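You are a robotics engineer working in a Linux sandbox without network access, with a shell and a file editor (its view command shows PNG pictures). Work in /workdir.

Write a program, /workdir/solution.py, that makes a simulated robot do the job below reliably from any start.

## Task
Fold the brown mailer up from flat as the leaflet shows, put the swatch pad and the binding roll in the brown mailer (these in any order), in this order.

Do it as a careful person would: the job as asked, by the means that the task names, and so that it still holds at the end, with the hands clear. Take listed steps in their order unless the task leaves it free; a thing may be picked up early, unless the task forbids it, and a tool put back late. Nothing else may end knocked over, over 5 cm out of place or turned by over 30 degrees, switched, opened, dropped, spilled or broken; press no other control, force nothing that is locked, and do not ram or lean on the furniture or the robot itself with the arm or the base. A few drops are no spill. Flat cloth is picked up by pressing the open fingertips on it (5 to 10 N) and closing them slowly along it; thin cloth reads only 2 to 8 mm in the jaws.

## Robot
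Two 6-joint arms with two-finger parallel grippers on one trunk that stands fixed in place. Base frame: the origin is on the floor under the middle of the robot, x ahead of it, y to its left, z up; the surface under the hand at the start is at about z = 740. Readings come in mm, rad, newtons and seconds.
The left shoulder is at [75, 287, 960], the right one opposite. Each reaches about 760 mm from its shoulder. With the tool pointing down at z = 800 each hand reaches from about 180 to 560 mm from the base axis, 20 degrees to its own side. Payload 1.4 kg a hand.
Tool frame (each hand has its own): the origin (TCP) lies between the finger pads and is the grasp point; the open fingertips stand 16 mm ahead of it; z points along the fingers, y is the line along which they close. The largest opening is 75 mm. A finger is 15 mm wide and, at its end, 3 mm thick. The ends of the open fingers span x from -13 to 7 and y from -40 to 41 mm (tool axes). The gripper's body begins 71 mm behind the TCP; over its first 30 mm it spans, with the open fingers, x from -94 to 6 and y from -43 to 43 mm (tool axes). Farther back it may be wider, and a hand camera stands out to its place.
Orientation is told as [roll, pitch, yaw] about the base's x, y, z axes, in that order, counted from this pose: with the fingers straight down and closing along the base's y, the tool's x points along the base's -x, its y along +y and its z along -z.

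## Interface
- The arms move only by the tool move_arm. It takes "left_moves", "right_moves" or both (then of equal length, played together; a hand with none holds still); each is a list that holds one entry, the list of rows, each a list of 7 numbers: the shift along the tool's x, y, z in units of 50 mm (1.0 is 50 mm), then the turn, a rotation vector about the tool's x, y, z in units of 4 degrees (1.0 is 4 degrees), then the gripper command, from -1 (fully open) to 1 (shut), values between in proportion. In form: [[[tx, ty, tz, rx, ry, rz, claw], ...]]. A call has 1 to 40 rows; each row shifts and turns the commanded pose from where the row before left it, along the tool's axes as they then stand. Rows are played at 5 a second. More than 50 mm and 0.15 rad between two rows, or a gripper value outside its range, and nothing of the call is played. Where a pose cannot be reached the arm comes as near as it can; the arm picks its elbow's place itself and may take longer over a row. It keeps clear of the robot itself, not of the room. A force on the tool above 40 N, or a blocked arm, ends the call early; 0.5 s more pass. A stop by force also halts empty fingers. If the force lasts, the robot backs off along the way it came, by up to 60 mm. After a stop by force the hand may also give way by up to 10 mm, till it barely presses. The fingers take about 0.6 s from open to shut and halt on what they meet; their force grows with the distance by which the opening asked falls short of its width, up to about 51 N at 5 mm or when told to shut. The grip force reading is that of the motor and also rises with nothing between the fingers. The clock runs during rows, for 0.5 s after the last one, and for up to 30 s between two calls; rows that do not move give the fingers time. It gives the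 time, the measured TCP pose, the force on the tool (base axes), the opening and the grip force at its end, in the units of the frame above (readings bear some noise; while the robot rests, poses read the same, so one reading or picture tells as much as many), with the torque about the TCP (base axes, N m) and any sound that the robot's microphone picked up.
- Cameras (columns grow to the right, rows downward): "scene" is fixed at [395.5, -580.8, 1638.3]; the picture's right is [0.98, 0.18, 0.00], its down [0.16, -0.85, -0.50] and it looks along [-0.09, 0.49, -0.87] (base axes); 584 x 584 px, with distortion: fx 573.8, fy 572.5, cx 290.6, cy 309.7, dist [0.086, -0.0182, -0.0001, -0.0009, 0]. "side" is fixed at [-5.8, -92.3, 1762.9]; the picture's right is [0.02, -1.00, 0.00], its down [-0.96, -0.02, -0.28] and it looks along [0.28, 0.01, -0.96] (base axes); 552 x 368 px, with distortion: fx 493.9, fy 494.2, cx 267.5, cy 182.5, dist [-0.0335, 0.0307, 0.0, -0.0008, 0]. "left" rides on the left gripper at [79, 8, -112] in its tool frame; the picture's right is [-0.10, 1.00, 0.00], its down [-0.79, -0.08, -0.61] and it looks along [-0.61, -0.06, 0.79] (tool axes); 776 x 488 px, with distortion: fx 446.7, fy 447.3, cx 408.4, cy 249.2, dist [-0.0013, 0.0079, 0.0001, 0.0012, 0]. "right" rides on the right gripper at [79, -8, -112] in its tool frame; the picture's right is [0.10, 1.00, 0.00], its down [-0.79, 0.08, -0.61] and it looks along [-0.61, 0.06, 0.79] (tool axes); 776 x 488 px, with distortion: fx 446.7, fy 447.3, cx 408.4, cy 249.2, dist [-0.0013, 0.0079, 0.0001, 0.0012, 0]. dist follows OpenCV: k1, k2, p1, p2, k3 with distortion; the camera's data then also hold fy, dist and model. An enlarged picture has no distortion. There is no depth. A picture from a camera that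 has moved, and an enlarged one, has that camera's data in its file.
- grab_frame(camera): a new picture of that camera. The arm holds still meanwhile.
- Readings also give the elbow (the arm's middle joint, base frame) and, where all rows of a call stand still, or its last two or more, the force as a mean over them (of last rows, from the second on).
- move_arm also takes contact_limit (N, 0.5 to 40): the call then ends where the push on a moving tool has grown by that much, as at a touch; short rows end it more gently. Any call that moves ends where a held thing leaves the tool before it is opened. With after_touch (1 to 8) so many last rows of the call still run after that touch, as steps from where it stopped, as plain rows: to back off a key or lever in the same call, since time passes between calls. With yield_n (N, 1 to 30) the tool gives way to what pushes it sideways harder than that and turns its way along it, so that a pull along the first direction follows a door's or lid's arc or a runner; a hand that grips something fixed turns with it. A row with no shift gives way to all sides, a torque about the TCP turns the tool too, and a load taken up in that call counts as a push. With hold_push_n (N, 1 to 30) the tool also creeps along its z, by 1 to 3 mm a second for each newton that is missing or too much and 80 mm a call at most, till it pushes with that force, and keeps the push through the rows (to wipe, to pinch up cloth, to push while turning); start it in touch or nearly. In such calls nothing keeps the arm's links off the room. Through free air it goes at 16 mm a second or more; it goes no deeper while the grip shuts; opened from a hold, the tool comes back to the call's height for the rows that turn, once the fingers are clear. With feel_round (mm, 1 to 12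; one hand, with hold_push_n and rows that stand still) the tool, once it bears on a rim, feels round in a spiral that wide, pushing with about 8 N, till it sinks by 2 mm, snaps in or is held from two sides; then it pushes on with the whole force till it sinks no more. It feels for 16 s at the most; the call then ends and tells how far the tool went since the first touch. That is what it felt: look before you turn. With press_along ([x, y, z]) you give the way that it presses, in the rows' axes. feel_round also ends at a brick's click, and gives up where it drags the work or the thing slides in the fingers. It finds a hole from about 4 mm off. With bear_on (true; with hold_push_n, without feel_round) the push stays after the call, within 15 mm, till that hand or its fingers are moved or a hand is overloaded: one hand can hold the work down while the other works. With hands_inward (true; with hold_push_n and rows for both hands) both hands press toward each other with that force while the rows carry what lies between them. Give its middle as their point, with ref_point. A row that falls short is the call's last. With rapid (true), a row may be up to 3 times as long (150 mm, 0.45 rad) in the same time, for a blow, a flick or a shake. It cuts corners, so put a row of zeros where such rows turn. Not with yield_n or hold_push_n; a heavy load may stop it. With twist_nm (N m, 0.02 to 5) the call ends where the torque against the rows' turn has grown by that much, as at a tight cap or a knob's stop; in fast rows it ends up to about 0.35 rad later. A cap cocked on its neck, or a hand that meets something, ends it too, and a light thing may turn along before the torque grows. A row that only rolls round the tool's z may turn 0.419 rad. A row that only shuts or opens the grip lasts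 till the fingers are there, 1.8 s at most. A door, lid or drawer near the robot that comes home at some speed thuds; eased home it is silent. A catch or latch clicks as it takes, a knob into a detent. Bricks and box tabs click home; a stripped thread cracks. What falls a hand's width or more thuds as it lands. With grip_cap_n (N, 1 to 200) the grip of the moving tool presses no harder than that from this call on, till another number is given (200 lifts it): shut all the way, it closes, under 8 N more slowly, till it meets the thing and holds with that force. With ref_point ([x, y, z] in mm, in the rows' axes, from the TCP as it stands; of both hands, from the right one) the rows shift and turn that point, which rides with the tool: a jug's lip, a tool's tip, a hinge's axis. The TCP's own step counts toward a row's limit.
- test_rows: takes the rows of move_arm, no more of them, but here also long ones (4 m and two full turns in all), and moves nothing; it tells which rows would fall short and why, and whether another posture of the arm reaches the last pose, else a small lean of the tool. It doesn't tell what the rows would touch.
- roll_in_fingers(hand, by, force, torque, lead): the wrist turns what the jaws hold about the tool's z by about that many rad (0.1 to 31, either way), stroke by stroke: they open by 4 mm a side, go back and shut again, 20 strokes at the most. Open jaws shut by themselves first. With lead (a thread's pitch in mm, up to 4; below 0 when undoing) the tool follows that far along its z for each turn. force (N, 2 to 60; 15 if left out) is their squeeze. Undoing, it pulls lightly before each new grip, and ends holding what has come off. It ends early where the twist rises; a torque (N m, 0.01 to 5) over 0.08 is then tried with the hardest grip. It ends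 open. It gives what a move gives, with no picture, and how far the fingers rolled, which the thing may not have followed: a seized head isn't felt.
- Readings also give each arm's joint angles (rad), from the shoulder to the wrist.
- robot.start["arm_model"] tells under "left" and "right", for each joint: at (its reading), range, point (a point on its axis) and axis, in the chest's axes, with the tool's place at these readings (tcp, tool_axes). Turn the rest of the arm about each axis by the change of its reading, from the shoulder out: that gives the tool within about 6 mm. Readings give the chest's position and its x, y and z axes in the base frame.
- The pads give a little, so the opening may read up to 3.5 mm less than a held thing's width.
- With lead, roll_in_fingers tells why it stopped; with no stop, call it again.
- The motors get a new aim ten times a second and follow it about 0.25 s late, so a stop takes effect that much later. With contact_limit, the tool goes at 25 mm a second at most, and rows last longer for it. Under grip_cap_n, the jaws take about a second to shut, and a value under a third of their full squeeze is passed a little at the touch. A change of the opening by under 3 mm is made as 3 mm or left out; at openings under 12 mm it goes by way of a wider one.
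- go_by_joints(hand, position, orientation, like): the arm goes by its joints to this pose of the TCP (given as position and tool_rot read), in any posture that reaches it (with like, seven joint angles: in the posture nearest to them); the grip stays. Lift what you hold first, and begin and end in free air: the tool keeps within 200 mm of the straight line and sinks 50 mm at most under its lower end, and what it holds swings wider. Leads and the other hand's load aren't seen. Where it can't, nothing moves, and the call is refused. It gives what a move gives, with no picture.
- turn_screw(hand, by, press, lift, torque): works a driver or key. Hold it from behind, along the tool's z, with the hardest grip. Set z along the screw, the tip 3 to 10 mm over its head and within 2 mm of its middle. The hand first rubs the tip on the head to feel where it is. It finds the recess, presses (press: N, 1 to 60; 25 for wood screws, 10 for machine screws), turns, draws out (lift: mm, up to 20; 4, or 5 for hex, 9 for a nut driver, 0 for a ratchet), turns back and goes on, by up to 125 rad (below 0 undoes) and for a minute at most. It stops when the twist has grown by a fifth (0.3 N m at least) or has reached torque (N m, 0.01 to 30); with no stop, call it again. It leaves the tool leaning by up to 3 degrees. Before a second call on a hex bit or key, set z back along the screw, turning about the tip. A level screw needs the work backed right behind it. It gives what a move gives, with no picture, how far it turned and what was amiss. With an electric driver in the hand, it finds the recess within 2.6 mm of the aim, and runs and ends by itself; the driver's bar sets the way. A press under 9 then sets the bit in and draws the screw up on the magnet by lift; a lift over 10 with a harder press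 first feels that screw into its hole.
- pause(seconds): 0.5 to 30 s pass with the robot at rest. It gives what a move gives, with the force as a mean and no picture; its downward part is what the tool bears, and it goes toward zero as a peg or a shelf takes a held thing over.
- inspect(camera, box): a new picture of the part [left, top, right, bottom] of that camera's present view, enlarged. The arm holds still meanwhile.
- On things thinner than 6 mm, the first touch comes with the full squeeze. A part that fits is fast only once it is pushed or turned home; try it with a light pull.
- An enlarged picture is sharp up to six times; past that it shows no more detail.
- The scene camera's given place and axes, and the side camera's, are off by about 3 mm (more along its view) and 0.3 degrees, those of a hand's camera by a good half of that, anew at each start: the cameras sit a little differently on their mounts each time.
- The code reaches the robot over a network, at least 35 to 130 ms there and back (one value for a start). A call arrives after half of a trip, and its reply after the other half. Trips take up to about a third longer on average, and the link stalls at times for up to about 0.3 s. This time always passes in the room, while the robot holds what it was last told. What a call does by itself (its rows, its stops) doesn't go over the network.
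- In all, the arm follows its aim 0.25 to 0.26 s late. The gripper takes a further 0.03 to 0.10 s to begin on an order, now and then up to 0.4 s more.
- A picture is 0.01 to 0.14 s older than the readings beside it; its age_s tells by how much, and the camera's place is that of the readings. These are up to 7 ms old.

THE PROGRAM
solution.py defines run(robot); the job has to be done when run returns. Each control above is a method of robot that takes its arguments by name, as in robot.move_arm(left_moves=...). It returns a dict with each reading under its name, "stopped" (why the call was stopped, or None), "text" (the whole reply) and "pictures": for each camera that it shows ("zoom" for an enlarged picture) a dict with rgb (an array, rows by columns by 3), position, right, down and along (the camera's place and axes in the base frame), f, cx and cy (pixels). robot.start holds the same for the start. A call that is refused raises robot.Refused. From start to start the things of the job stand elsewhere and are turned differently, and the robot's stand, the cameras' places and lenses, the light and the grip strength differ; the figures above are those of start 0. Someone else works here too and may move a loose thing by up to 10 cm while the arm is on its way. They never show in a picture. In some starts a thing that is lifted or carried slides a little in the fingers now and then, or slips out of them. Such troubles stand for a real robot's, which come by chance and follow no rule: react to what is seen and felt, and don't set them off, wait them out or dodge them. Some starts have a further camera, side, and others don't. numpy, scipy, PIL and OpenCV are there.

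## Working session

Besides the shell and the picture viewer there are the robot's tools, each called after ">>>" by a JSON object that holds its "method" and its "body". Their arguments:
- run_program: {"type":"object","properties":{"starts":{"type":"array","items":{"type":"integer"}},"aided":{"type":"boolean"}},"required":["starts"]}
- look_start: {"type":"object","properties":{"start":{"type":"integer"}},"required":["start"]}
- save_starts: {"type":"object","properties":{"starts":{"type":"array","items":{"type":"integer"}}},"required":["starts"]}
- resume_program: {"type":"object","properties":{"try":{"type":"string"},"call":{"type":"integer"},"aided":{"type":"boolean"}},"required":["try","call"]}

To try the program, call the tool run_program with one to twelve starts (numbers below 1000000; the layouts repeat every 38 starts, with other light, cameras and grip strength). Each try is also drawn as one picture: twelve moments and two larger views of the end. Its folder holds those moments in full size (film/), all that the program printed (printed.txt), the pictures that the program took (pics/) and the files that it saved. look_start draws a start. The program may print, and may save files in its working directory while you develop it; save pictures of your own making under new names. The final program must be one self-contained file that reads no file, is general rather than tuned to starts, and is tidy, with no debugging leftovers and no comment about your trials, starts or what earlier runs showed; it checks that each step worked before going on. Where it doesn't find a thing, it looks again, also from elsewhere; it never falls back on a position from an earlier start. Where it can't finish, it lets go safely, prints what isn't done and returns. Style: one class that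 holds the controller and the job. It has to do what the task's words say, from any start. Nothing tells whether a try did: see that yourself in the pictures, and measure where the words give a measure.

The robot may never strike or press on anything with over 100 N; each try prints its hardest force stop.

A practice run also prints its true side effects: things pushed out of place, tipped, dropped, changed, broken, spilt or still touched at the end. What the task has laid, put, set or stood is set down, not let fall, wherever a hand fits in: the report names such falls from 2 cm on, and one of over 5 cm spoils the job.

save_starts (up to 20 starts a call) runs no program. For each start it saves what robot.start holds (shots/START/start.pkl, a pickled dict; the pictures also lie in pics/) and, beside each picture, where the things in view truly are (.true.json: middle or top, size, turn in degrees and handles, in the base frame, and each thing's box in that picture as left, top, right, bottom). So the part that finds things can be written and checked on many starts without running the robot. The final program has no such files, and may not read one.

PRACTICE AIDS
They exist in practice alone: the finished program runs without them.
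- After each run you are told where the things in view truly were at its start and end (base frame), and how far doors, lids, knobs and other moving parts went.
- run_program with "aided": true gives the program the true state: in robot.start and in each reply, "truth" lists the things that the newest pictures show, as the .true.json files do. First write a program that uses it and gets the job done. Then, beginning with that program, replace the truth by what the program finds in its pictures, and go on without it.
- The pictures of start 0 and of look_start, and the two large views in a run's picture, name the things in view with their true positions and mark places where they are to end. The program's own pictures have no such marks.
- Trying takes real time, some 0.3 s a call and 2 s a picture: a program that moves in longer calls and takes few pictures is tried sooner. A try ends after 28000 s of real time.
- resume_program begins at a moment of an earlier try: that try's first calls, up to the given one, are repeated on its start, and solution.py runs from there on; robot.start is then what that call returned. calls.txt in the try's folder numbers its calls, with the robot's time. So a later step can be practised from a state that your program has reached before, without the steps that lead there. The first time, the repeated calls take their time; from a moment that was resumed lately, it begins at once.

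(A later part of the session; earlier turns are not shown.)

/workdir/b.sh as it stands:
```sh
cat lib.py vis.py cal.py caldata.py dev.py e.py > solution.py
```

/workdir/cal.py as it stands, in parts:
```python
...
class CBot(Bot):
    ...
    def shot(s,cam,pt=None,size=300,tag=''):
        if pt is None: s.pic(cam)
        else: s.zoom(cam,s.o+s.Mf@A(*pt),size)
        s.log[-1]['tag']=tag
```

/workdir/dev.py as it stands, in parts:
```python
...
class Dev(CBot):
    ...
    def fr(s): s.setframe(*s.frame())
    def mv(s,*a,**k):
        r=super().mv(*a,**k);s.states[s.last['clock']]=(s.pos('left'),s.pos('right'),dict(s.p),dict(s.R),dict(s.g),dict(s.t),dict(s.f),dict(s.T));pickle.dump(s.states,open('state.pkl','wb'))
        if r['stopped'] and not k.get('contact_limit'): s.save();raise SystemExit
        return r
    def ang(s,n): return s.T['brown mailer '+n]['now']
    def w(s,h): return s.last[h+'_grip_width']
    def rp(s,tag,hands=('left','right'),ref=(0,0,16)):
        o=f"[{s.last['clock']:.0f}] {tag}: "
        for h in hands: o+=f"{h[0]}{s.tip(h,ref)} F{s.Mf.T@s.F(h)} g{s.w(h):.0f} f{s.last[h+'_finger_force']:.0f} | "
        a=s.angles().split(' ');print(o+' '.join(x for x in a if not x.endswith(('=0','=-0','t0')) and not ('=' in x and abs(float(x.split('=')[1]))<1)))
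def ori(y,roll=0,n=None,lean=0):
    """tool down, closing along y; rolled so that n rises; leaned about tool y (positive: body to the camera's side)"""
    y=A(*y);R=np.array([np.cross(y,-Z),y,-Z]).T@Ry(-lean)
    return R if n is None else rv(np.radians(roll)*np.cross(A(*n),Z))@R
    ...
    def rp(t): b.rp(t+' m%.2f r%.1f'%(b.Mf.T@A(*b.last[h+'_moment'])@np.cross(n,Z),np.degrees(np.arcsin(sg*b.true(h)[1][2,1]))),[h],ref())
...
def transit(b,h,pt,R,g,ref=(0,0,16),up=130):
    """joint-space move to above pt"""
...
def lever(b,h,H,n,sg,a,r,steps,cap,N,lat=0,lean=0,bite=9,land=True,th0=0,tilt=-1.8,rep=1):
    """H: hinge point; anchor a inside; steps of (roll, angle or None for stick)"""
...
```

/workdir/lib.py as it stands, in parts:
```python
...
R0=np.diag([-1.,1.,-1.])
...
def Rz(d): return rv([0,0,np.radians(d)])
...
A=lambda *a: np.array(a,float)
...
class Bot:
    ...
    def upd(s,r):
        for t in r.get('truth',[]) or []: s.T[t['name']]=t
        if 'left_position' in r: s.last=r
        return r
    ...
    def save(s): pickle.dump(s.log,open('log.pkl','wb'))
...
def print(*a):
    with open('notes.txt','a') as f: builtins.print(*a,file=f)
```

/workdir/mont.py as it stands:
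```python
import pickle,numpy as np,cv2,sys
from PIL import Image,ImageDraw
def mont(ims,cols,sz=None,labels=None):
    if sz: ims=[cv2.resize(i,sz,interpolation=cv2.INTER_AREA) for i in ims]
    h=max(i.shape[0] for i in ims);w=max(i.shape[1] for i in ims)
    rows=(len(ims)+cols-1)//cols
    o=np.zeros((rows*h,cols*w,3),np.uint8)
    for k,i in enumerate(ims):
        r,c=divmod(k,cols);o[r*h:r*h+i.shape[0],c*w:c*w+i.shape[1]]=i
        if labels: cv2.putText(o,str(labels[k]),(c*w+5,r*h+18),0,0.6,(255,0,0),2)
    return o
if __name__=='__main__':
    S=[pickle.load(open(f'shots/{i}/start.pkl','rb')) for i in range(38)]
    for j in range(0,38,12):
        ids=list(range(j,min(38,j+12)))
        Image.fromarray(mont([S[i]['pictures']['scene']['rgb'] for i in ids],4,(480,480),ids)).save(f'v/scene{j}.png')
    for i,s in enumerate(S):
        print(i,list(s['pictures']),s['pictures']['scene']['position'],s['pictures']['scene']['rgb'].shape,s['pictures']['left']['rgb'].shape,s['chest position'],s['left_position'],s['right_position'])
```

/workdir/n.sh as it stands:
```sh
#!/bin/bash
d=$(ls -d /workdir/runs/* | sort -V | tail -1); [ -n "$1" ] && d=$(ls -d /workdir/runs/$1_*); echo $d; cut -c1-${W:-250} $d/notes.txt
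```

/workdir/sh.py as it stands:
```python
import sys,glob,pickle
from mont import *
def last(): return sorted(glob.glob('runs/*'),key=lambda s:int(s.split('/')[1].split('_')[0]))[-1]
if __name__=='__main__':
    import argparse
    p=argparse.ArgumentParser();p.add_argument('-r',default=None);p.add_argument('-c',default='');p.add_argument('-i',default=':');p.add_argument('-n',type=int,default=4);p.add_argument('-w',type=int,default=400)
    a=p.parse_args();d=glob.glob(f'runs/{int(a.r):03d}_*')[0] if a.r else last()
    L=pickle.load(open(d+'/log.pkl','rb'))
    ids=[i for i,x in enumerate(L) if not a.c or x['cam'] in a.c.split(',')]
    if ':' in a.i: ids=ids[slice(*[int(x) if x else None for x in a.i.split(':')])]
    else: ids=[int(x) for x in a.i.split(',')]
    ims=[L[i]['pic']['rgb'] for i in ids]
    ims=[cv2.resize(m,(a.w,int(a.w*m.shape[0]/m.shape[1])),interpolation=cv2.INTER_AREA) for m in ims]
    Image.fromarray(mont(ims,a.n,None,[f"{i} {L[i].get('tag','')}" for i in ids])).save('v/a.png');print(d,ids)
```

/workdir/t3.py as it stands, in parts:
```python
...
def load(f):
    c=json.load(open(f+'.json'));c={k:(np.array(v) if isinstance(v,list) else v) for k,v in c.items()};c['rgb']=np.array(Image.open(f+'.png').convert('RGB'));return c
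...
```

```bash
cd /workdir && W=300 ./n.sh; python3 sh.py -n 3 -w 500
```

```text
/workdir/runs/027_start30
[7] down r-2: r[  47.3 -114.1   -2.9] F[-0.2 -1.2 23.7] g75 f0 | M[376, 54, 742] y-74
[8] shut r-2: r[  47.7 -113.3   -3.1] F[ 0.1 -1.1 24.5] g71 f21 | M[376, 54, 742] y-74
[9] 3/4 g71 r2: r[  44.6 -113.4   -3.4] F[ 3.1 -1.6 24.2] g71 f20 | M[376, 54, 742] y-74 Rbe=3.3 B=6
[11] 10/13 g70 r9: r[  47.  -113.    -3.2] F[ 5.6 -1.1 23.1] g64 f12 | M[376, 54, 742] y-74 Rbe=11.1 B=13.7
[12] 18/23 g70 r17: r[  45.6 -113.3   -3.5] F[ 6.5 -0.5 22. ] g64 f9 | M[376, 54, 741] y-74 Rbe=13.5 B=22.8
[14] 26/33 g69 r25: r[  45.3 -113.2   -3.6] F[ 4.5 -0.  23.1] g59 f0 | M[376, 54, 742] y-74 B=3.4 lid=-1
[15] 34/43 g68 r32: r[  43.1 -113.2   -5.9] F[ 4.1 -2.1 23.2] g59 f0 | M[376, 54, 742] y-74 B=3.4 lid=-1
[16] 42/52 g66 r40: r[  42.1 -113.3   -7.1] F[ 3.5 -1.4 20.9] g54 f0 | M[376, 54, 742] y-74 B=3.4 lid=-1
[17] 50/62 g64 r48: r[  41.3 -112.9   -7.7] F[ 1.  -1.6 24.4] g54 f0 | M[376, 54, 742] y-74 B=3.4 lid=-1
[20] back: r[  48.5 -112.3    7.6] F[-1.7  0.1  0.1] g73 f0 | M[377, 55, 742] y-74 B=3.6 lid=-1
runs/027_start30 [0, 1, 2]
```

```bash
cd /workdir && cat > e.py <<'EOF'
def run(robot):
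    b=Dev(robot,30,'027');h='right';n=(1,0,0);sg=1;H=(64,-112);r=55.7
    try:
        for cyc in range(4):
            th=b.ang('back wall');a=min(44,71-r*np.cos(np.radians(th)))
            if th<28: st=[(x,None) for x in(10,20,30,40,50)];cap=17;N=26;lat=6
            else:
                top=min(135,2*th+45);st=[(max(0,min(55,(t-th)*.6,t-45)),t) for t in np.linspace(th+8,top,6)];cap=15;N=22;lat=4
            print('cycle',th,a)
            P,ref,O=lever(b,h,H,n,sg,a,r,st,cap=cap,N=N,lat=lat,bite=18 if th<28 else 4,th0=th,land=2);b.shot(h);b.shot('scene',(80,-100,30),300)
            g=b.w(h)
            b.mv([{h:(P,None,g+6,ref(g+6),-6*Z),'n':2},{h:(P,O(0),75,ref(75),-5*Z)},{h:(P+3*Z,O(0),75,ref(75))}]);b.rp('back',[h],ref(75))
    except SystemExit: pass
    b.save()
EOF
sed -i 's/b.mv(\[{h:(P+70\*Z,O(tilt),75,ref(75))},{h:(P+10\*Z,None,75,ref(75))},{h:(P,None,75,ref(75)),.v.:4},{h:(P,None,75,ref(75),-N\*Z)}\],v=30);rp(.down.)/b.mv([{h:(P+70*Z,O(tilt),75,ref(75))},{h:(P+10*Z,None,75,ref(75))}]*(land<2)+[{h:(P,O(tilt),75,ref(75)),"v":4},{h:(P,None,75,ref(75),-N*Z)}],v=30);rp("down")/' dev.py; grep -n "land<2" dev.py | cut -c1-80; sh b.sh
```

```text
61:        b.mv([{h:(P+70*Z,O(tilt),75,ref(75))},{h:(P+10*Z,None,75,ref(75))}]*(
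```

>>> {"method": "resume_program", "body": {"try": "027_start30", "call": 14, "aided": true}}

```text
start 30: the program crashed; ended at 31 s after 8 calls; force stops 0; side effects: mailer right back ear is still touched; mailer right side is still touched; picture: runs/028_start30/film.png
truly, at the start (base frame, mm): brown mailer middle [376.0, 54.0, 741.0], turned -74.0 degrees; swatch pad middle [343.0, -251.0, 752.0], turned 157.0 degrees; brown mailer inside top [379.0, 55.0, 743.0], turned -74.0 degrees; binding roll middle [516.0, -200.0, 756.0], turned 172.0 degrees; brown mailer front wall middle [287.0, 28.0, 741.0], turned to 0.0 degrees (shut 90.0, open 0.0); brown mailer right front ear middle [323.0, -95.0, 741.0], turned to -0.0 degrees (shut 90.0, open 0.0); brown mailer right inner wall middle [430.0, -135.0, 741.0], turned to 0.0 degrees (shut 90.0, open 0.0); brown mailer right wall top middle [422.0, -104.0, 741.0], turned to 0.0 degrees (shut 90.0, open 0.0); brown mailer left front ear middle [252.0, 152.0, 741.0], turned to -0.0 degrees (shut 90.0, open 0.0); brown mailer right outer wall middle [413.0, -73.0, 741.0], turned to 0.0 degrees (shut 90.0, open 0.0); brown mailer left outer wall middle [339.0, 181.0, 741.0], turned to 0.0 degrees (shut 90.0, open 0.0); brown mailer left wall top middle [330.0, 212.0, 741.0], turned to 0.0 degrees (shut 90.0, open 0.0); brown mailer left inner wall middle [321.0, 243.0, 741.0], turned to 0.0 degrees (shut 90.0, open 0.0); brown mailer back wall middle [465.0, 80.0, 741.0], turned to -0.0 degrees (shut 90.0, open 0.0); tray middle [389.0, -435.0, 767.0], turned -90.0 degrees; brown mailer right back ear middle [500.0, -44.0, 741.0], turned to 0.0 degrees (shut 90.0, open 0.0)
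truly, at the end (base frame, mm): brown mailer middle [365.0, 49.0, 742.0], turned -73.0 degrees; swatch pad middle [343.0, -251.0, 752.0], turned 157.0 degrees; brown mailer inside top [368.0, 50.0, 743.0], turned -73.0 degrees; binding roll middle [516.0, -200.0, 756.0], turned 172.0 degrees; brown mailer right back ear middle [478.0, -50.0, 765.0], turned to 3.4 degrees (shut 90.0, open 0.0); brown mailer right outer wall middle [404.0, -77.0, 741.0], turned to 0.0 degrees (shut 90.0, open 0.0); brown mailer right lid wing middle [528.0, -19.0, 840.0], turned to -0.0 degrees (shut 90.0, open 0.0); brown mailer right wall top middle [414.0, -108.0, 742.0], turned to 0.1 degrees (shut 90.0, open 0.0); brown mailer back wall middle [442.0, 73.0, 765.0], turned to 54.4 degrees (shut 90.0, open 0.0); brown mailer right inner wall middle [423.0, -139.0, 742.0], turned to -0.0 degrees (shut 90.0, open 0.0); brown mailer lid middle [493.0, 89.0, 839.0], turned to -0.6 degrees (shut 90.0, open 0.0); brown mailer right front ear middle [316.0, -101.0, 742.0], turned to 0.7 degrees (shut 90.0, open 0.0); brown mailer front wall middle [276.0, 21.0, 742.0], turned to 0.2 degrees (shut 90.0, open 0.0); brown mailer tuck flap middle [543.0, 105.0, 910.0], turned to -0.1 degrees (shut 90.0, open 0.0); brown mailer left back ear middle [403.0, 196.0, 764.0], turned to -0.0 degrees (shut 90.0, open 0.0); brown mailer left lid wing middle [460.0, 198.0, 841.0], turned to -0.0 degrees (shut 90.0, open 0.0)
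truly, parts that move: brown mailer front wall turns from 90 (shut) to 0 (open) degrees: 0 at the start, 0 to 0.2 on the way, 0.2 at the end; brown mailer right front ear turns from 90 (shut) to 0 (open) degrees: -0 at the start, -0 to 0.7 on the way, 0.7 at the end; brown mailer right inner wall turns from 90 (shut) to 0 (open) degrees: 0 at the start, 0 to 0 on the way, -0 at the end; brown mailer right wall top turns from 90 (shut) to 0 (open) degrees: 0 at the start, 0 to 0.1 on the way, 0.1 at the end; brown mailer left front ear turns from 90 (shut) to 0 (open) degrees: -0 at the start, -0 to -0 on the way, -0 at the end; brown mailer right outer wall turns from 90 (shut) to 0 (open) degrees: 0 at the start, 0 to 0.5 on the way, 0 at the end; brown mailer left outer wall turns from 90 (shut) to 0 (open) degrees: 0 at the start, 0 to 0 on the way, 0 at the end; brown mailer left wall top turns from 90 (shut) to 0 (open) degrees: 0 at the start, 0 to 0 on the way, 0 at the end
Traceback (most recent call last):
  File "solution.py", line 353, in run
    P,ref,O=lever(b,h,H,n,sg,a,r,st,cap=cap,N=N,lat=lat,bite=18 if th<28 else 4,th0=th,land=2);b.shot(h);b.shot('scene',(80,-100,30),300)
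                                                                                                         ~~~~~~^^^^^^^^^^^^^^^^^^^^^^^^^^
  File "solution.py", line 272, in shot
    else: s.zoom(cam,s.o+s.Mf@A(*pt),size)
          ~~~~~~^^^^^^^^^^^^^^^^^^^^^^^^^^
  File "solution.py", line 123, in zoom
    c=s.r.start['pictures'].get(cam) or s.cams[cam]
                                        ~~~~~~^^^^^
KeyError: 'scene'
```

```bash
cd /workdir && W=300 ./n.sh; python3 sh.py -n 4 -w 400
```

```text
/workdir/runs/028_start30
resumed /workdir/runs/027_start30/state.pkl 20.5
cycle 3.6 15.409911226545269
[22] down r-2: r[  48.7 -113.9   -3.2] F[ 0.4 -0.2 24.5] g73 f0 | M[376, 55, 742] y-74 B=3.6 lid=-1
[24] shut r-2: r[  47.5 -113.7   -3.7] F[ 1.4  0.9 25.5] g70 f14 | M[377, 55, 742] y-74 B=3.9 lid=-1
[25] 10/16 g71 r8: r[  40.9 -112.7   -4.7] F[ 2.6 -1.9 26.3] g69 f16 | M[376, 55, 742] y-74 B=18.9 lid=-1
[27] 20/29 g69 r19: r[  44.9 -112.7   -3.7] F[ 5.7 -0.2 22.1] g62 f9 | M[376, 55, 742] y-74 B=31.3 lid=-1
[29] 30/42 g68 r30: r[  51.1 -113.    -3.3] F[ 7.   0.8 17. ] g52 f5 | M[371, 52, 742] y-73 Rbe=3.4 B=36.4
[30] 40/54 g66 r39: r[  48.1 -112.9   -3.4] F[ 8.7  0.9 17.9] g51 f16 | M[368, 51, 742] y-73 Rbe=3.3 B=45.6
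[31] 50/66 g63 r48: r[  42.5 -113.6   -7. ] F[ 7.7  1.4 18.8] g51 f16 | M[365, 49, 742] y-73 Rbe=3.4 B=54.4Traceback (most recent call last):
  File "/workdir/sh.py", line 8, in <module>
    L=pickle.load(open(d+'/log.pkl','rb'))
                  ~~~~^^^^^^^^^^^^^^^^^^^
FileNotFoundError: [Errno 2] No such file or directory: 'runs/028_start30/log.pkl'
```

```bash
cd /workdir && tail -3 runs/025_start30/calls.txt; python3 - <<'EOF'
s=open('dev.py').read()
s=s.replace("        s.fr()\n    def fr","        s.cams=pickle.load(open(f'/workdir/shots/{k}/start.pkl','rb'))['pictures'];s.fr()\n    def fr",1)
s+='''
rad=np.radians
def D2(a): return A(np.cos(rad(a)),np.sin(rad(a)))
def ear(b,h,su,sv,th,angles,R,d=42,hg=28,F=2):
    e=A(su*np.cos(rad(th)),0,np.sin(rad(th)));n=A(-su*np.sin(rad(th)),0,np.cos(rad(th)));v=A(0,sv,0);W=[]
    for a in angles:
        c,s_=D2(a);t=c*v+s_*n;m=-s_*v+c*n
        W.append({h:(A(64*su,100*sv,1.4)+hg*e+d*t-6*m,R,0,(0,0,14),F*m)})
    return W
def chainpt(th,tau,s,off):
    """(outward, up) of a point on the inner wall's outer face"""
    return A(103.3,1.4)+58*D2(180-th)*[-1,1]+6.7*D2(th+tau/2)+s*D2(th+tau)+off*D2(th+tau-90)
'''
open('dev.py','w').write(s)
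EOF
cat > e.py <<'EOF'
def run(robot):
    b=Dev(robot,30,'025');h='left';n=(0,1,0);sg=1;y=n
    try:
        R=ori(y,-25,n,15)
        b.mv({h:((-85,70,90),None,None)});transit(b,h,(-110,140),R,0,up=90)
        b.mv([{h:((-110,135,30),R,0)}]+ear(b,h,-1,1,80,range(-40,91,13),R),v=15);b.rp('ear90',[h])
        b.mv(ear(b,h,-1,1,80,range(105,151,15),R),v=15);b.rp('ear150',[h]);b.shot('scene',(-40,100,30),300)
        b.upd(robot.pause(seconds=15));b.rp('held',[h])
        b.mv(ear(b,h,-1,1,80,range(135,59,-15),R,F=0)+[{h:((-20,135,90),R,0)}],v=15);b.rp('rest',[h])
        b.mv({h:((0,190,90),ori(y),75)})
        P,ref,O=lever(b,h,(0,165),n,sg,12,60,[(x,None) for x in(5,15,25)],cap=15,N=24,lat=4,bite=18)
        g=b.w(h)
        b.mv([{h:(P,None,g+8,ref(g+8),-6*Z),'n':2},{h:(P+25*Z,None,75,ref(75))},{h:(A(0,160,60),O(0),75,ref(75))}]);b.rp('back',[h],ref(75))
        b.mv({h:((0,245,40),O(-35),0)});b.shot(h)
    except SystemExit: pass
    b.save()
EOF
sh b.sh
```

```text
37 65.6 s move_arm
38 86.2 s pause
39 86.2 s grab_frame
```

>>> {"method": "resume_program", "body": {"try": "025_start30", "call": 37, "aided": true}}

```text
start 30: the program ran to its end; ended at 72 s after 3 calls; force stops 0; side effects: mailer is still touched; picture: runs/029_start30/film.png
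truly, at the start (base frame, mm): brown mailer middle [376.0, 54.0, 741.0], turned -74.0 degrees; swatch pad middle [343.0, -251.0, 752.0], turned 157.0 degrees; brown mailer inside top [379.0, 55.0, 743.0], turned -74.0 degrees; binding roll middle [516.0, -200.0, 756.0], turned 172.0 degrees; brown mailer front wall middle [287.0, 28.0, 741.0], turned to 0.0 degrees (shut 90.0, open 0.0); brown mailer right front ear middle [323.0, -95.0, 741.0], turned to -0.0 degrees (shut 90.0, open 0.0); brown mailer right inner wall middle [430.0, -135.0, 741.0], turned to 0.0 degrees (shut 90.0, open 0.0); brown mailer right wall top middle [422.0, -104.0, 741.0], turned to 0.0 degrees (shut 90.0, open 0.0); brown mailer left front ear middle [252.0, 152.0, 741.0], turned to -0.0 degrees (shut 90.0, open 0.0); brown mailer right outer wall middle [413.0, -73.0, 741.0], turned to 0.0 degrees (shut 90.0, open 0.0); brown mailer left outer wall middle [339.0, 181.0, 741.0], turned to 0.0 degrees (shut 90.0, open 0.0); brown mailer left wall top middle [330.0, 212.0, 741.0], turned to 0.0 degrees (shut 90.0, open 0.0); brown mailer left inner wall middle [321.0, 243.0, 741.0], turned to 0.0 degrees (shut 90.0, open 0.0); brown mailer back wall middle [465.0, 80.0, 741.0], turned to -0.0 degrees (shut 90.0, open 0.0); tray middle [389.0, -435.0, 767.0], turned -90.0 degrees; brown mailer right back ear middle [500.0, -44.0, 741.0], turned to 0.0 degrees (shut 90.0, open 0.0)
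truly, at the end (base frame, mm): brown mailer middle [376.0, 55.0, 741.0], turned -75.0 degrees; swatch pad middle [343.0, -251.0, 752.0], turned 157.0 degrees; brown mailer inside top [380.0, 56.0, 743.0], turned -75.0 degrees; binding roll middle [516.0, -200.0, 756.0], turned 172.0 degrees; brown mailer left front ear middle [264.0, 155.0, 767.0], turned to -26.6 degrees (shut 90.0, open 0.0); brown mailer back wall middle [465.0, 80.0, 741.0], turned to 0.0 degrees (shut 90.0, open 0.0); brown mailer front wall middle [309.0, 37.0, 770.0], turned to 80.4 degrees (shut 90.0, open 0.0); brown mailer right outer wall middle [411.0, -73.0, 742.0], turned to 0.0 degrees (shut 90.0, open 0.0); brown mailer left outer wall middle [341.0, 183.0, 742.0], turned to 0.2 degrees (shut 90.0, open 0.0); brown mailer left wall top middle [332.0, 214.0, 742.0], turned to -0.0 degrees (shut 90.0, open 0.0); brown mailer right back ear middle [498.0, -44.0, 742.0], turned to 0.0 degrees (shut 90.0, open 0.0); brown mailer left inner wall middle [324.0, 245.0, 742.0], turned to -0.0 degrees (shut 90.0, open 0.0); brown mailer right front ear middle [331.0, -87.0, 767.0], turned to -26.6 degrees (shut 90.0, open 0.0); brown mailer right wall top middle [419.0, -104.0, 742.0], turned to -0.0 degrees (shut 90.0, open 0.0); brown mailer left back ear middle [430.0, 203.0, 742.0], turned to 0.0 degrees (shut 90.0, open 0.0); brown mailer lid middle [554.0, 104.0, 742.0], turned to -0.0 degrees (shut 90.0, open 0.0)
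truly, parts that move: brown mailer front wall turns from 90 (shut) to 0 (open) degrees: 0 at the start, 0 to 149.8 on the way, 80.4 at the end; brown mailer right front ear turns from 90 (shut) to 0 (open) degrees: -0 at the start, -35.2 to -0 on the way, -26.6 at the end; brown mailer right inner wall turns from 90 (shut) to 0 (open) degrees: 0 at the start, 0 to 0 on the way, -0 at the end; brown mailer right wall top turns from 90 (shut) to 0 (open) degrees: 0 at the start, 0 to 0 on the way, -0 at the end; brown mailer left front ear turns from 90 (shut) to 0 (open) degrees: -0 at the start, -35.2 to -0 on the way, -26.6 at the end; brown mailer right outer wall turns from 90 (shut) to 0 (open) degrees: 0 at the start, 0 to 0.1 on the way, 0 at the end; brown mailer left outer wall turns from 90 (shut) to 0 (open) degrees: 0 at the start, 0 to 0.4 on the way, 0.2 at the end; brown mailer left wall top turns from 90 (shut) to 0 (open) degrees: 0 at the start, 0 to 0 on the way, -0 at the end
```

```bash
cd /workdir && W=300 ./n.sh; python3 sh.py -n 2 -w 600
```

```text
/workdir/runs/029_start30
resumed /workdir/runs/025_start30/state.pkl 65.6
SHORT left  row 5 (row 5: the arm would meet the robot's body; short by 6.0 mm and 0.0 rad)Traceback (most recent call last):
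  File "/workdir/sh.py", line 14, in <module>
    Image.fromarray(mont(ims,a.n,None,[f"{i} {L[i].get('tag','')}" for i in ids])).save('v/a.png');print(d,ids)
                    ~~~~^^^^^^^^^^^^^^^^^^^^^^^^^^^^^^^^^^^^^^^^^^^^^^^^^^^^^^^^^
  File "/workdir/mont.py", line 5, in mont
    h=max(i.shape[0] for i in ims);w=max(i.shape[1] for i in ims)
ValueError: max() iterable argument is empty
```

```bash
cd /workdir && python3 - <<'EOF'
s=open('e.py').read()
s=s.replace("R=ori(y,-25,n,15)","R=ori((1,0,0),0,None,22)").replace("b.mv({h:((-85,70,90),None,None)});transit(b,h,(-110,140),R,0,up=90)","b.mv([{h:((-85,70,90),None,0)},{h:((-110,135,90),R,0)}])")
s=s.replace("b.mv({h:((0,190,90),ori(y),75)})","b.mv([{h:((0,190,90),None,75)},{h:((0,190,90),ori(y),75)}])")
open('e.py','w').write(s)
EOF
sh b.sh
```

```text
(no output)
```

>>> {"method": "resume_program", "body": {"try": "025_start30", "call": 37, "aided": true}}

```text
start 30: the program ran to its end; ended at 109 s after 15 calls; force stops 0; side effects: mailer is still touched; picture: runs/030_start30/film.png
truly, at the start (base frame, mm): brown mailer middle [376.0, 54.0, 741.0], turned -74.0 degrees; swatch pad middle [343.0, -251.0, 752.0], turned 157.0 degrees; brown mailer inside top [379.0, 55.0, 743.0], turned -74.0 degrees; binding roll middle [516.0, -200.0, 756.0], turned 172.0 degrees; brown mailer front wall middle [287.0, 28.0, 741.0], turned to 0.0 degrees (shut 90.0, open 0.0); brown mailer right front ear middle [323.0, -95.0, 741.0], turned to -0.0 degrees (shut 90.0, open 0.0); brown mailer right inner wall middle [430.0, -135.0, 741.0], turned to 0.0 degrees (shut 90.0, open 0.0); brown mailer right wall top middle [422.0, -104.0, 741.0], turned to 0.0 degrees (shut 90.0, open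 0.0); brown mailer left front ear middle [252.0, 152.0, 741.0], turned to -0.0 degrees (shut 90.0, open 0.0); brown mailer right outer wall middle [413.0, -73.0, 741.0], turned to 0.0 degrees (shut 90.0, open 0.0); brown mailer left outer wall middle [339.0, 181.0, 741.0], turned to 0.0 degrees (shut 90.0, open 0.0); brown mailer left wall top middle [330.0, 212.0, 741.0], turned to 0.0 degrees (shut 90.0, open 0.0); brown mailer left inner wall middle [321.0, 243.0, 741.0], turned to 0.0 degrees (shut 90.0, open 0.0); brown mailer back wall middle [465.0, 80.0, 741.0], turned to -0.0 degrees (shut 90.0, open 0.0); tray middle [389.0, -435.0, 767.0], turned -90.0 degrees; brown mailer right back ear middle [500.0, -44.0, 741.0], turned to 0.0 degrees (shut 90.0, open 0.0)
truly, at the end (base frame, mm): brown mailer middle [376.0, 55.0, 741.0], turned -75.0 degrees; swatch pad middle [343.0, -251.0, 752.0], turned 157.0 degrees; brown mailer inside top [380.0, 56.0, 743.0], turned -75.0 degrees; binding roll middle [516.0, -200.0, 756.0], turned 172.0 degrees; brown mailer left inner wall middle [324.0, 244.0, 744.0], turned to 3.8 degrees (shut 90.0, open 0.0); brown mailer back wall middle [466.0, 80.0, 741.0], turned to 0.0 degrees (shut 90.0, open 0.0); brown mailer front wall middle [310.0, 36.0, 770.0], turned to 80.6 degrees (shut 90.0, open 0.0); brown mailer left wall top middle [332.0, 214.0, 742.0], turned to 0.4 degrees (shut 90.0, open 0.0); brown mailer right outer wall middle [411.0, -73.0, 742.0], turned to 0.1 degrees (shut 90.0, open 0.0); brown mailer left outer wall middle [341.0, 183.0, 741.0], turned to 0.0 degrees (shut 90.0, open 0.0); brown mailer right back ear middle [499.0, -44.0, 742.0], turned to 0.0 degrees (shut 90.0, open 0.0); brown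 mailer left front ear middle [280.0, 161.0, 770.0], turned to 9.9 degrees (shut 90.0, open 0.0); brown mailer right front ear middle [331.0, -88.0, 767.0], turned to -26.5 degrees (shut 90.0, open 0.0); brown mailer right wall top middle [420.0, -104.0, 742.0], turned to -0.0 degrees (shut 90.0, open 0.0); brown mailer left back ear middle [430.0, 203.0, 742.0], turned to 0.0 degrees (shut 90.0, open 0.0); brown mailer lid middle [554.0, 104.0, 742.0], turned to -0.0 degrees (shut 90.0, open 0.0)
truly, parts that move: brown mailer front wall turns from 90 (shut) to 0 (open) degrees: 0 at the start, 0 to 93.9 on the way, 80.6 at the end; brown mailer right front ear turns from 90 (shut) to 0 (open) degrees: -0 at the start, -26.6 to -0 on the way, -26.5 at the end; brown mailer right inner wall turns from 90 (shut) to 0 (open) degrees: 0 at the start, 0 to 0 on the way, 0 at the end; brown mailer right wall top turns from 90 (shut) to 0 (open) degrees: 0 at the start, 0 to 0 on the way, -0 at the end; brown mailer left front ear turns from 90 (shut) to 0 (open) degrees: -0 at the start, -26.6 to 37.1 on the way, 9.9 at the end; brown mailer right outer wall turns from 90 (shut) to 0 (open) degrees: 0 at the start, 0 to 0.1 on the way, 0.1 at the end; brown mailer left outer wall turns from 90 (shut) to 0 (open) degrees: 0 at the start, -0.2 to 0.2 on the way, 0 at the end; brown mailer left wall top turns from 90 (shut) to 0 (open) degrees: 0 at the start, 0 to 12.9 on the way, 0.4 at the end
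```

```bash
cd /workdir && W=300 ./n.sh; python3 sh.py -n 2 -w 600
```

```text
/workdir/runs/030_start30
resumed /workdir/runs/025_start30/state.pkl 65.6
[72] ear90: l[-53.7 135.5  31.9] F[-5.2 12.7 14.8] g0 f0 | M[376, 55, 741] y-75 Lfe=32.8 F=93.9 Rfe=-26.6
[74] ear150: l[-59.1 133.2  30.3] F[ 2.5 19.  22. ] g0 f1 | M[376, 55, 741] y-75 Lfe=34.5 F=93.5 Rfe=-26.6
[89] held: l[-59.  131.7  30. ] F[ 0.2 16.4 20.4] g0 f0 | M[376, 55, 741] y-74 Lfe=37.1 F=93.4 Rfe=-26.6
[92] rest: l[-19.5 134.6  89.3] F[-0.6 -0.3 -1.5] g0 f0 | M[376, 55, 741] y-75 Lfe=9.9 F=80.6 Rfe=-26.6
[98] down r-1: l[  0.1 155.8  -1.4] F[ 1.1  0.4 26.1] g75 f0 | M[376, 55, 741] y-75 LT=1 F=80.6 Lfe=9.9 Rfe=-26.5
[100] shut r-1: l[ -1.1 155.2  -1.4] F[ 1.6 -0.4 24.2] g70 f12 | M[376, 55, 741] y-75 LT=1.1 Lfe=9.9 F=80.6 Rfe=-26.5
[101] 5/6 g72 r5: l[ -0.1 154.   -0.9] F[ 0.9  3.2 27.4] g70 f10 | M[376, 55, 741] y-75 LI=4.3 LT=4.6 Lfe=9.9 F=80.6 Rfe=-26.5
[103] 15/18 g72 r14: l[  0.1 152.   -0.2] F[ 0.9  4.2 26.4] g69 f13 | M[376, 55, 741] y-75 LI=11.1 LT=9.9 Lfe=9.9 F=80.6 Rfe=-26.5
[104] 25/30 g71 r25: l[  0.  156.6   0.4] F[ 0.5  4.1 20.2] g62 f6 | M[376, 55, 741] y-75 LI=20.3 LT=12.9 Lfe=9.9 F=80.6 Rfe=-26.5
[107] back: l[ -0.2 159.8  58.5] F[-0.7  0.5  0.6] g75 f0 | M[376, 55, 741] y-75 LI=3.8 F=80.6 Lfe=9.9 Rfe=-26.5
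runs/030_start30 [0, 1]
```

```bash
cd /workdir && tail -3 runs/030_start30/calls.txt; python3 - <<'EOF'
s=open('dev.py').read()
s=s.replace("hg*e+d*t-6*m,R,0,","hg*e+d*t-5*m,R(a) if callable(R) else R,0,")
open('dev.py','w').write(s)
EOF
cat > e.py <<'EOF'
def run(robot):
    b=Dev(robot,30,'030');h='left';n=(0,1,0);sg=1;y=n;O=lambda x,l=0:ori(y,x,n,l)
    try:
        R=lambda a:Rz(np.clip(90-a,-50,60))@R0
        b.mv([{h:((0,200,90),O(0),0)},{h:((-85,145,90),R(0),0)}]+ear(b,h,-1,1,80,range(-10,91,10),R,hg=33),v=15);b.rp('ear90',[h])
        b.mv(ear(b,h,-1,1,80,range(100,161,10),R,hg=33),v=15);b.rp('ear160',[h]);b.shot('scene',(-40,100,30),300)
        b.upd(robot.pause(seconds=15));b.rp('held',[h])
        b.mv(ear(b,h,-1,1,80,range(145,59,-15),R,F=0,hg=33)+[{h:((-20,135,90),None,0)}],v=15);b.rp('rest',[h])
        ref=(0,37.5,16)
        b.mv([{h:((0,240,70),O(-30),75,ref)},{h:((0,236,8),None,75,ref)},{h:((0,236,1.5),None,75,ref,(0,0,-3)),'v':4}],v=25);b.rp('down',[h],ref)
        b.mv({h:((0,217,1.5),None,75,ref,(0,-3,-2)),'v':5});b.rp('wedge',[h],ref)
        for p in [(210,12),(198,30),(182,45),(160,58)]:
            b.mv({h:((0,*p),None,75,ref,(0,-3,1)),'v':6});b.rp(f'{p}',[h],ref)
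        b.shot(h)
    except SystemExit: pass
    b.save()
EOF
sh b.sh
```

```text
50 106.8 s move_arm
51 108.6 s move_arm
52 108.7 s grab_frame
```

>>> {"method": "resume_program", "body": {"try": "030_start30", "call": 51, "aided": true}}

```text
start 30: the program ran to its end; ended at 150 s after 12 calls; force stops 0; side effects: mailer is still touched; mailer left inner is still touched; picture: runs/031_start30/film.png
truly, at the start (base frame, mm): brown mailer middle [376.0, 54.0, 741.0], turned -74.0 degrees; swatch pad middle [343.0, -251.0, 752.0], turned 157.0 degrees; brown mailer inside top [379.0, 55.0, 743.0], turned -74.0 degrees; binding roll middle [516.0, -200.0, 756.0], turned 172.0 degrees; brown mailer front wall middle [287.0, 28.0, 741.0], turned to 0.0 degrees (shut 90.0, open 0.0); brown mailer right front ear middle [323.0, -95.0, 741.0], turned to -0.0 degrees (shut 90.0, open 0.0); brown mailer right inner wall middle [430.0, -135.0, 741.0], turned to 0.0 degrees (shut 90.0, open 0.0); brown mailer right wall top middle [422.0, -104.0, 741.0], turned to 0.0 degrees (shut 90.0, open 0.0); brown mailer left front ear middle [252.0, 152.0, 741.0], turned to -0.0 degrees (shut 90.0, open 0.0); brown mailer right outer wall middle [413.0, -73.0, 741.0], turned to 0.0 degrees (shut 90.0, open 0.0); brown mailer left outer wall middle [339.0, 181.0, 741.0], turned to 0.0 degrees (shut 90.0, open 0.0); brown mailer left wall top middle [330.0, 212.0, 741.0], turned to 0.0 degrees (shut 90.0, open 0.0); brown mailer left inner wall middle [321.0, 243.0, 741.0], turned to 0.0 degrees (shut 90.0, open 0.0); brown mailer back wall middle [465.0, 80.0, 741.0], turned to -0.0 degrees (shut 90.0, open 0.0); tray middle [389.0, -435.0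, 767.0], turned -90.0 degrees; brown mailer right back ear middle [500.0, -44.0, 741.0], turned to 0.0 degrees (shut 90.0, open 0.0)
truly, at the end (base frame, mm): brown mailer middle [376.0, 55.0, 741.0], turned -75.0 degrees; swatch pad middle [343.0, -251.0, 752.0], turned 157.0 degrees; brown mailer inside top [380.0, 56.0, 743.0], turned -75.0 degrees; binding roll middle [516.0, -200.0, 756.0], turned 172.0 degrees; brown mailer left inner wall middle [332.0, 212.0, 811.0], turned to 11.9 degrees (shut 90.0, open 0.0); brown mailer left wall top middle [336.0, 199.0, 782.0], turned to 12.7 degrees (shut 90.0, open 0.0); brown mailer left outer wall middle [342.0, 176.0, 761.0], turned to 41.0 degrees (shut 90.0, open 0.0); brown mailer back wall middle [466.0, 80.0, 741.0], turned to 0.0 degrees (shut 90.0, open 0.0); brown mailer left front ear middle [310.0, 137.0, 774.0], turned to 98.0 degrees (shut 90.0, open 0.0); brown mailer front wall middle [309.0, 37.0, 770.0], turned to 79.0 degrees (shut 90.0, open 0.0); brown mailer right outer wall middle [411.0, -73.0, 742.0], turned to 0.1 degrees (shut 90.0, open 0.0); brown mailer left back ear middle [430.0, 203.0, 742.0], turned to 0.0 degrees (shut 90.0, open 0.0); brown mailer right back ear middle [499.0, -44.0, 742.0], turned to 0.0 degrees (shut 90.0, open 0.0); brown mailer right front ear middle [331.0, -88.0, 766.0], turned to -26.2 degrees (shut 90.0, open 0.0); brown mailer right wall top middle [420.0, -104.0, 742.0], turned to -0.0 degrees (shut 90.0, open 0.0); brown mailer lid middle [554.0, 104.0, 742.0], turned to -0.0 degrees (shut 90.0, open 0.0)
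truly, parts that move: brown mailer front wall turns from 90 (shut) to 0 (open) degrees: 0 at the start, 0 to 93.9 on the way, 79 at the end; brown mailer right front ear turns from 90 (shut) to 0 (open) degrees: -0 at the start, -26.6 to -0 on the way, -26.2 at the end; brown mailer right inner wall turns from 90 (shut) to 0 (open) degrees: 0 at the start, 0 to 0 on the way, 0 at the end; brown mailer right wall top turns from 90 (shut) to 0 (open) degrees: 0 at the start, 0 to 0 on the way, -0 at the end; brown mailer left front ear turns from 90 (shut) to 0 (open) degrees: -0 at the start, -26.6 to 163.4 on the way, 98 at the end; brown mailer right outer wall turns from 90 (shut) to 0 (open) degrees: 0 at the start, 0 to 0.1 on the way, 0.1 at the end; brown mailer left outer wall turns from 90 (shut) to 0 (open) degrees: 0 at the start, -0.2 to 41 on the way, 41 at the end; brown mailer left wall top turns from 90 (shut) to 0 (open) degrees: 0 at the start, 0 to 19.2 on the way, 12.7 at the end
```

```bash
cd /workdir && W=300 ./n.sh; python3 sh.py -n 2 -w 600
```

```text
/workdir/runs/031_start30
resumed /workdir/runs/030_start30/state.pkl 108.6
[117] ear90: l[-27.7 101.2  39.8] F[-1.5  2.9 -1.1] g0 f42 | M[376, 55, 741] y-75 Lfe=94.9 F=84.1 LI=3.8 Rfe=-26.5
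[120] ear160: l[-55.1  61.5  34.8] F[ 0.8 -0.6  0.8] g0 f42 | M[376, 55, 741] y-75 Lfe=163.4 F=79 Rfe=-26.5 LI=3.8
[136] held: l[-54.9  61.5  34.8] F[0.  0.5 0. ] g0 f42 | M[376, 55, 741] y-75 Lfe=163.3 F=79 Rfe=-26.3 LI=3.9
[140] rest: l[-19.9 134.5  89. ] F[-0.6 -1.1 -0.6] g0 f42 | M[376, 55, 741] y-75 Lfe=98 F=79 LI=3.9 Rfe=-26.3
[143] down: l[  0.4 237.4  -0.4] F[3.5 2.5 9.4] g75 f0 | M[376, 55, 741] y-75 LI=3.9 F=79 Lfe=98 Rfe=-26.3
[144] wedge: l[ -1.  234.3  -0.9] F[ 3.7 15.9 25.9] g75 f0 | M[376, 55, 741] y-75 LI=3.9 F=79 Lfe=98 Rfe=-26.3
[146] (210, 12): l[ -2.  218.1   7.3] F[-0.3  4.7  1.1] g75 f0 | M[376, 55, 741] y-75 LI=9.1 LT=3.7 LO=1.4 F=79 Lfe=98 Rfe=-26.3
[147] (198, 30): l[ -2.9 201.7  27.7] F[-0.3  4.2 -0.7] g75 f0 | M[376, 55, 741] y-75 LI=17.2 LT=11.4 LO=8.7 F=79 Lfe=98 Rfe=-26.3
[148] (182, 45): l[ -2.3 182.5  44.3] F[ 0.7  2.3 -1.3] g75 f0 | M[376, 55, 741] y-75 LI=19.5 LT=19.2 LO=16.9 Lfe=98 F=79 Rfe=-26.2
[150] (160, 58): l[ -1.6 158.5  58.1] F[-0.7  2.6 -0.1] g75 f0 | M[376, 55, 741] y-75 LI=12 LT=12.8 LO=41 Lfe=98 F=79 Rfe=-26.2
runs/031_start30 [0, 1]
```

```bash
cd /workdir && sed -n 24,30p runs/025_start30/calls.txt; cat > e.py <<'EOF'
def run(robot):
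    import time
    b=Dev(robot,30,'025');h='left';n=(-1,0,0);y=(1,0,0);ref=(0,-37.5,16);V=70
    try:
        def W(a,F=4):
            t=np.radians(a);e=A(-np.cos(t),0,np.sin(t));nn=A(np.sin(t),0,np.cos(t));H=A(-64,V,1.4)
            p=H+58*e-1.4*nn-19*A(-.3,0,.95) if a<72 else H+39*e-1.4*nn
            return {h:(p,None,75,ref,F*nn)}
        for T in ([5],[15],[30],[30]*3,[30]*6):
            t0=time.time()
            for t in T: b.upd(robot.pause(seconds=t))
            b.mv(W(110));b.rp(f'held{sum(T)} real{time.time()-t0:.0f}',[h],ref)
            b.mv([W(a,0) for a in np.arange(102,40,-10)],v=12);b.rp(f'back',[h],ref)
            b.mv([W(a) for a in np.arange(50,111,10)],v=12);b.rp(f'again',[h],ref)
    except SystemExit: pass
    b.save()
EOF
sh b.sh
```

```text
24 37.7 s move_arm
25 39.3 s move_arm
26 41.7 s move_arm
27 41.8 s grab_frame
28 43.8 s move_arm
29 46.4 s move_arm
30 48.5 s move_arm
```

>>> {"method": "resume_program", "body": {"try": "025_start30", "call": 29, "aided": true}}

```text
start 30: the program ran to its end; ended at 398 s after 27 calls; force stops 0; side effects: mailer is still touched; mailer front is still touched; picture: runs/032_start30/film.png
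truly, at the start (base frame, mm): brown mailer middle [376.0, 54.0, 741.0], turned -74.0 degrees; swatch pad middle [343.0, -251.0, 752.0], turned 157.0 degrees; brown mailer inside top [379.0, 55.0, 743.0], turned -74.0 degrees; binding roll middle [516.0, -200.0, 756.0], turned 172.0 degrees; brown mailer front wall middle [287.0, 28.0, 741.0], turned to 0.0 degrees (shut 90.0, open 0.0); brown mailer right front ear middle [323.0, -95.0, 741.0], turned to -0.0 degrees (shut 90.0, open 0.0); brown mailer right inner wall middle [430.0, -135.0, 741.0], turned to 0.0 degrees (shut 90.0, open 0.0); brown mailer right wall top middle [422.0, -104.0, 741.0], turned to 0.0 degrees (shut 90.0, open 0.0); brown mailer left front ear middle [252.0, 152.0, 741.0], turned to -0.0 degrees (shut 90.0, open 0.0); brown mailer right outer wall middle [413.0, -73.0, 741.0], turned to 0.0 degrees (shut 90.0, open 0.0); brown mailer left outer wall middle [339.0, 181.0, 741.0], turned to 0.0 degrees (shut 90.0, open 0.0); brown mailer left wall top middle [330.0, 212.0, 741.0], turned to 0.0 degrees (shut 90.0, open 0.0); brown mailer left inner wall middle [321.0, 243.0, 741.0], turned to 0.0 degrees (shut 90.0, open 0.0); brown mailer back wall middle [465.0, 80.0, 741.0], turned to -0.0 degrees (shut 90.0, open 0.0); tray middle [389.0, -435.0, 767.0], turned -90.0 degrees; brown mailer right back ear middle [500.0, -44.0, 741.0], turned to 0.0 degrees (shut 90.0, open 0.0)
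truly, at the end (base frame, mm): brown mailer middle [378.0, 59.0, 741.0], turned -76.0 degrees; swatch pad middle [343.0, -251.0, 752.0], turned 157.0 degrees; brown mailer inside top [382.0, 60.0, 743.0], turned -76.0 degrees; binding roll middle [516.0, -200.0, 756.0], turned 172.0 degrees; brown mailer front wall middle [324.0, 45.0, 769.0], turned to 107.3 degrees (shut 90.0, open 0.0); brown mailer left front ear middle [293.0, 170.0, 768.0], turned to 0.0 degrees (shut 90.0, open 0.0); brown mailer back wall middle [468.0, 82.0, 741.0], turned to 0.0 degrees (shut 90.0, open 0.0); brown mailer left outer wall middle [346.0, 187.0, 742.0], turned to 0.1 degrees (shut 90.0, open 0.0); brown mailer right outer wall middle [410.0, -70.0, 742.0], turned to 0.1 degrees (shut 90.0, open 0.0); brown mailer left wall top middle [338.0, 219.0, 742.0], turned to -0.1 degrees (shut 90.0, open 0.0); brown mailer right front ear middle [355.0, -79.0, 768.0], turned to 0.0 degrees (shut 90.0, open 0.0); brown mailer right back ear middle [498.0, -43.0, 742.0], turned to 0.0 degrees (shut 90.0, open 0.0); brown mailer left back ear middle [436.0, 206.0, 742.0], turned to 0.0 degrees (shut 90.0, open 0.0); brown mailer left inner wall middle [330.0, 250.0, 742.0], turned to -0.0 degrees (shut 90.0, open 0.0); brown mailer right wall top middle [418.0, -101.0, 742.0], turned to -0.1 degrees (shut 90.0, open 0.0); brown mailer lid middle [557.0, 104.0, 742.0], turned to -0.0 degrees (shut 90.0, open 0.0)
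truly, parts that move: brown mailer front wall turns from 90 (shut) to 0 (open) degrees: 0 at the start, 0 to 110.5 on the way, 107.3 at the end; brown mailer right front ear turns from 90 (shut) to 0 (open) degrees: -0 at the start, -0 to -0 on the way, 0 at the end; brown mailer right inner wall turns from 90 (shut) to 0 (open) degrees: 0 at the start, 0 to 0 on the way, -0 at the end; brown mailer right wall top turns from 90 (shut) to 0 (open) degrees: 0 at the start, -0.1 to 0 on the way, -0.1 at the end; brown mailer left front ear turns from 90 (shut) to 0 (open) degrees: -0 at the start, -0 to -0 on the way, 0 at the end; brown mailer right outer wall turns from 90 (shut) to 0 (open) degrees: 0 at the start, 0 to 0.3 on the way, 0.1 at the end; brown mailer left outer wall turns from 90 (shut) to 0 (open) degrees: 0 at the start, 0 to 0.4 on the way, 0.1 at the end; brown mailer left wall top turns from 90 (shut) to 0 (open) degrees: 0 at the start, -0.1 to 0 on the way, -0.1 at the end
```

```bash
cd /workdir && W=300 ./n.sh
```

```text
/workdir/runs/032_start30
resumed /workdir/runs/025_start30/state.pkl 46.4
[53] held5 real3: l[-60.3  69.4  37.2] F[-5.  -1.   0.6] g75 f0 | M[376, 55, 741] y-75 F=93.9
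[55] back: l[-101.1   69.7   22.5] F[-0.3 -0.6  0.6] g75 f0 | M[376, 55, 741] y-75 F=51.5
[57] again: l[-54.1  69.5  37.8] F[-6.3  2.   2.7] g75 f0 | M[376, 55, 741] y-75 F=103.7
[74] held15 real7: l[-53.6  69.6  37.9] F[-4.1 -0.1  2.7] g75 f0 | M[376, 56, 741] y-75 F=104
[76] back: l[-101.9   70.4   21.6] F[0.2 0.3 2.6] g75 f0 | M[376, 56, 741] y-75 F=60.8
[78] again: l[-49.6  68.4  38.8] F[-4.6  0.8  1.5] g75 f0 | M[376, 56, 741] y-75 F=110.3
[109] held30 real13: l[-49.1  68.8  38.7] F[-3.7  1.   3.7] g75 f0 | M[377, 56, 741] y-75 F=110.5
[111] back: l[-101.    70.5   20.8] F[ 0.1 -0.   0.7] g75 f0 | M[377, 56, 741] y-75 F=64.9
[113] again: l[-49.5  68.7  39.3] F[-4.6  1.4  3.6] g75 f0 | M[377, 56, 741] y-75 F=109.4
[206] held90 real41: l[-48.4  69.4  39.1] F[-2.5  0.8  1.7] g75 f0 | M[377, 57, 741] y-75 F=109.5
[208] back: l[-100.9   70.3   21.6] F[0.6 0.2 1.8] g75 f0 | M[377, 57, 741] y-75 F=64.9
[210] again: l[-50.4  68.5  39.5] F[-4.1 -0.2  1.5] g75 f0 | M[377, 57, 741] y-75 F=106.2
[394] held180 real81: l[-49.3  70.   39. ] F[-3.1  0.4  1.4] g75 f0 | M[378, 59, 741] y-76 F=105.7
[396] back: l[-101.1   69.1   21.7] F[0.7 0.3 1.1] g75 f0 | M[378, 59, 741] y-76 F=64.9
[398] again: l[-47.9  67.6  39.1] F[-4.   1.9  2.7] g75 f0 | M[378, 59, 741] y-76 F=107.3
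```

```bash
cd /workdir && cat > e.py <<'EOF'
def run(robot):
    b=Dev(robot,30,'027');h='right';n=(1,0,0);sg=1;H=(64,-112);r=55.7
    try:
        P,ref,O=lever(b,h,H,n,sg,15,r,[(x,None) for x in(10,20)],cap=14,N=26,lat=4,bite=18,th0=3.6,land=2)
        for i in range(2): b.upd(robot.pause(seconds=7));b.rp('held',[h])
        g=b.w(h)
        b.mv([{h:(P,None,g+8,ref(g+8),-6*Z),'n':2},{h:(P,O(0),75,ref(75),-3*Z)},{h:(P+70*Z,O(0),75,ref(75))}]);b.rp('back',[h],ref(75));b.fr()
        RH=ori((0,1,0),30,(0,1,0),10)
        b.mv([{h:((-10,-15,80),RH,0)},{h:((-10,-15,20),None,0)},{h:((-10,-15,2.8),None,0),'v':5},{h:((-10,-15,2.8),None,0,(0,0,16),(0,0,-26))}],v=30);b.rp('hold',[h])
        h='left';th=b.ang('back wall');R=ori(n,38,n)
        transit(b,h,(325,15),R,0,up=130)
        ze=235*np.sin(rad(th))
        b.mv([{h:((325,15,ze+5),R,0)},{h:((308,15,4),R,0)},{h:((304,15,2),R,0)}],v=8);b.rp('claw',[h])
        for u in (296,288,275,255,230,205,185):
            b.mv({h:((u,15,2),R,0,(0,0,16),(-6,0,0))},v=4);b.rp(f'u{u}',[h])
        b.shot('scene',(100,0,30),450)
    except SystemExit: pass
    b.save()
EOF
sh b.sh
```

```text
(no output)
```

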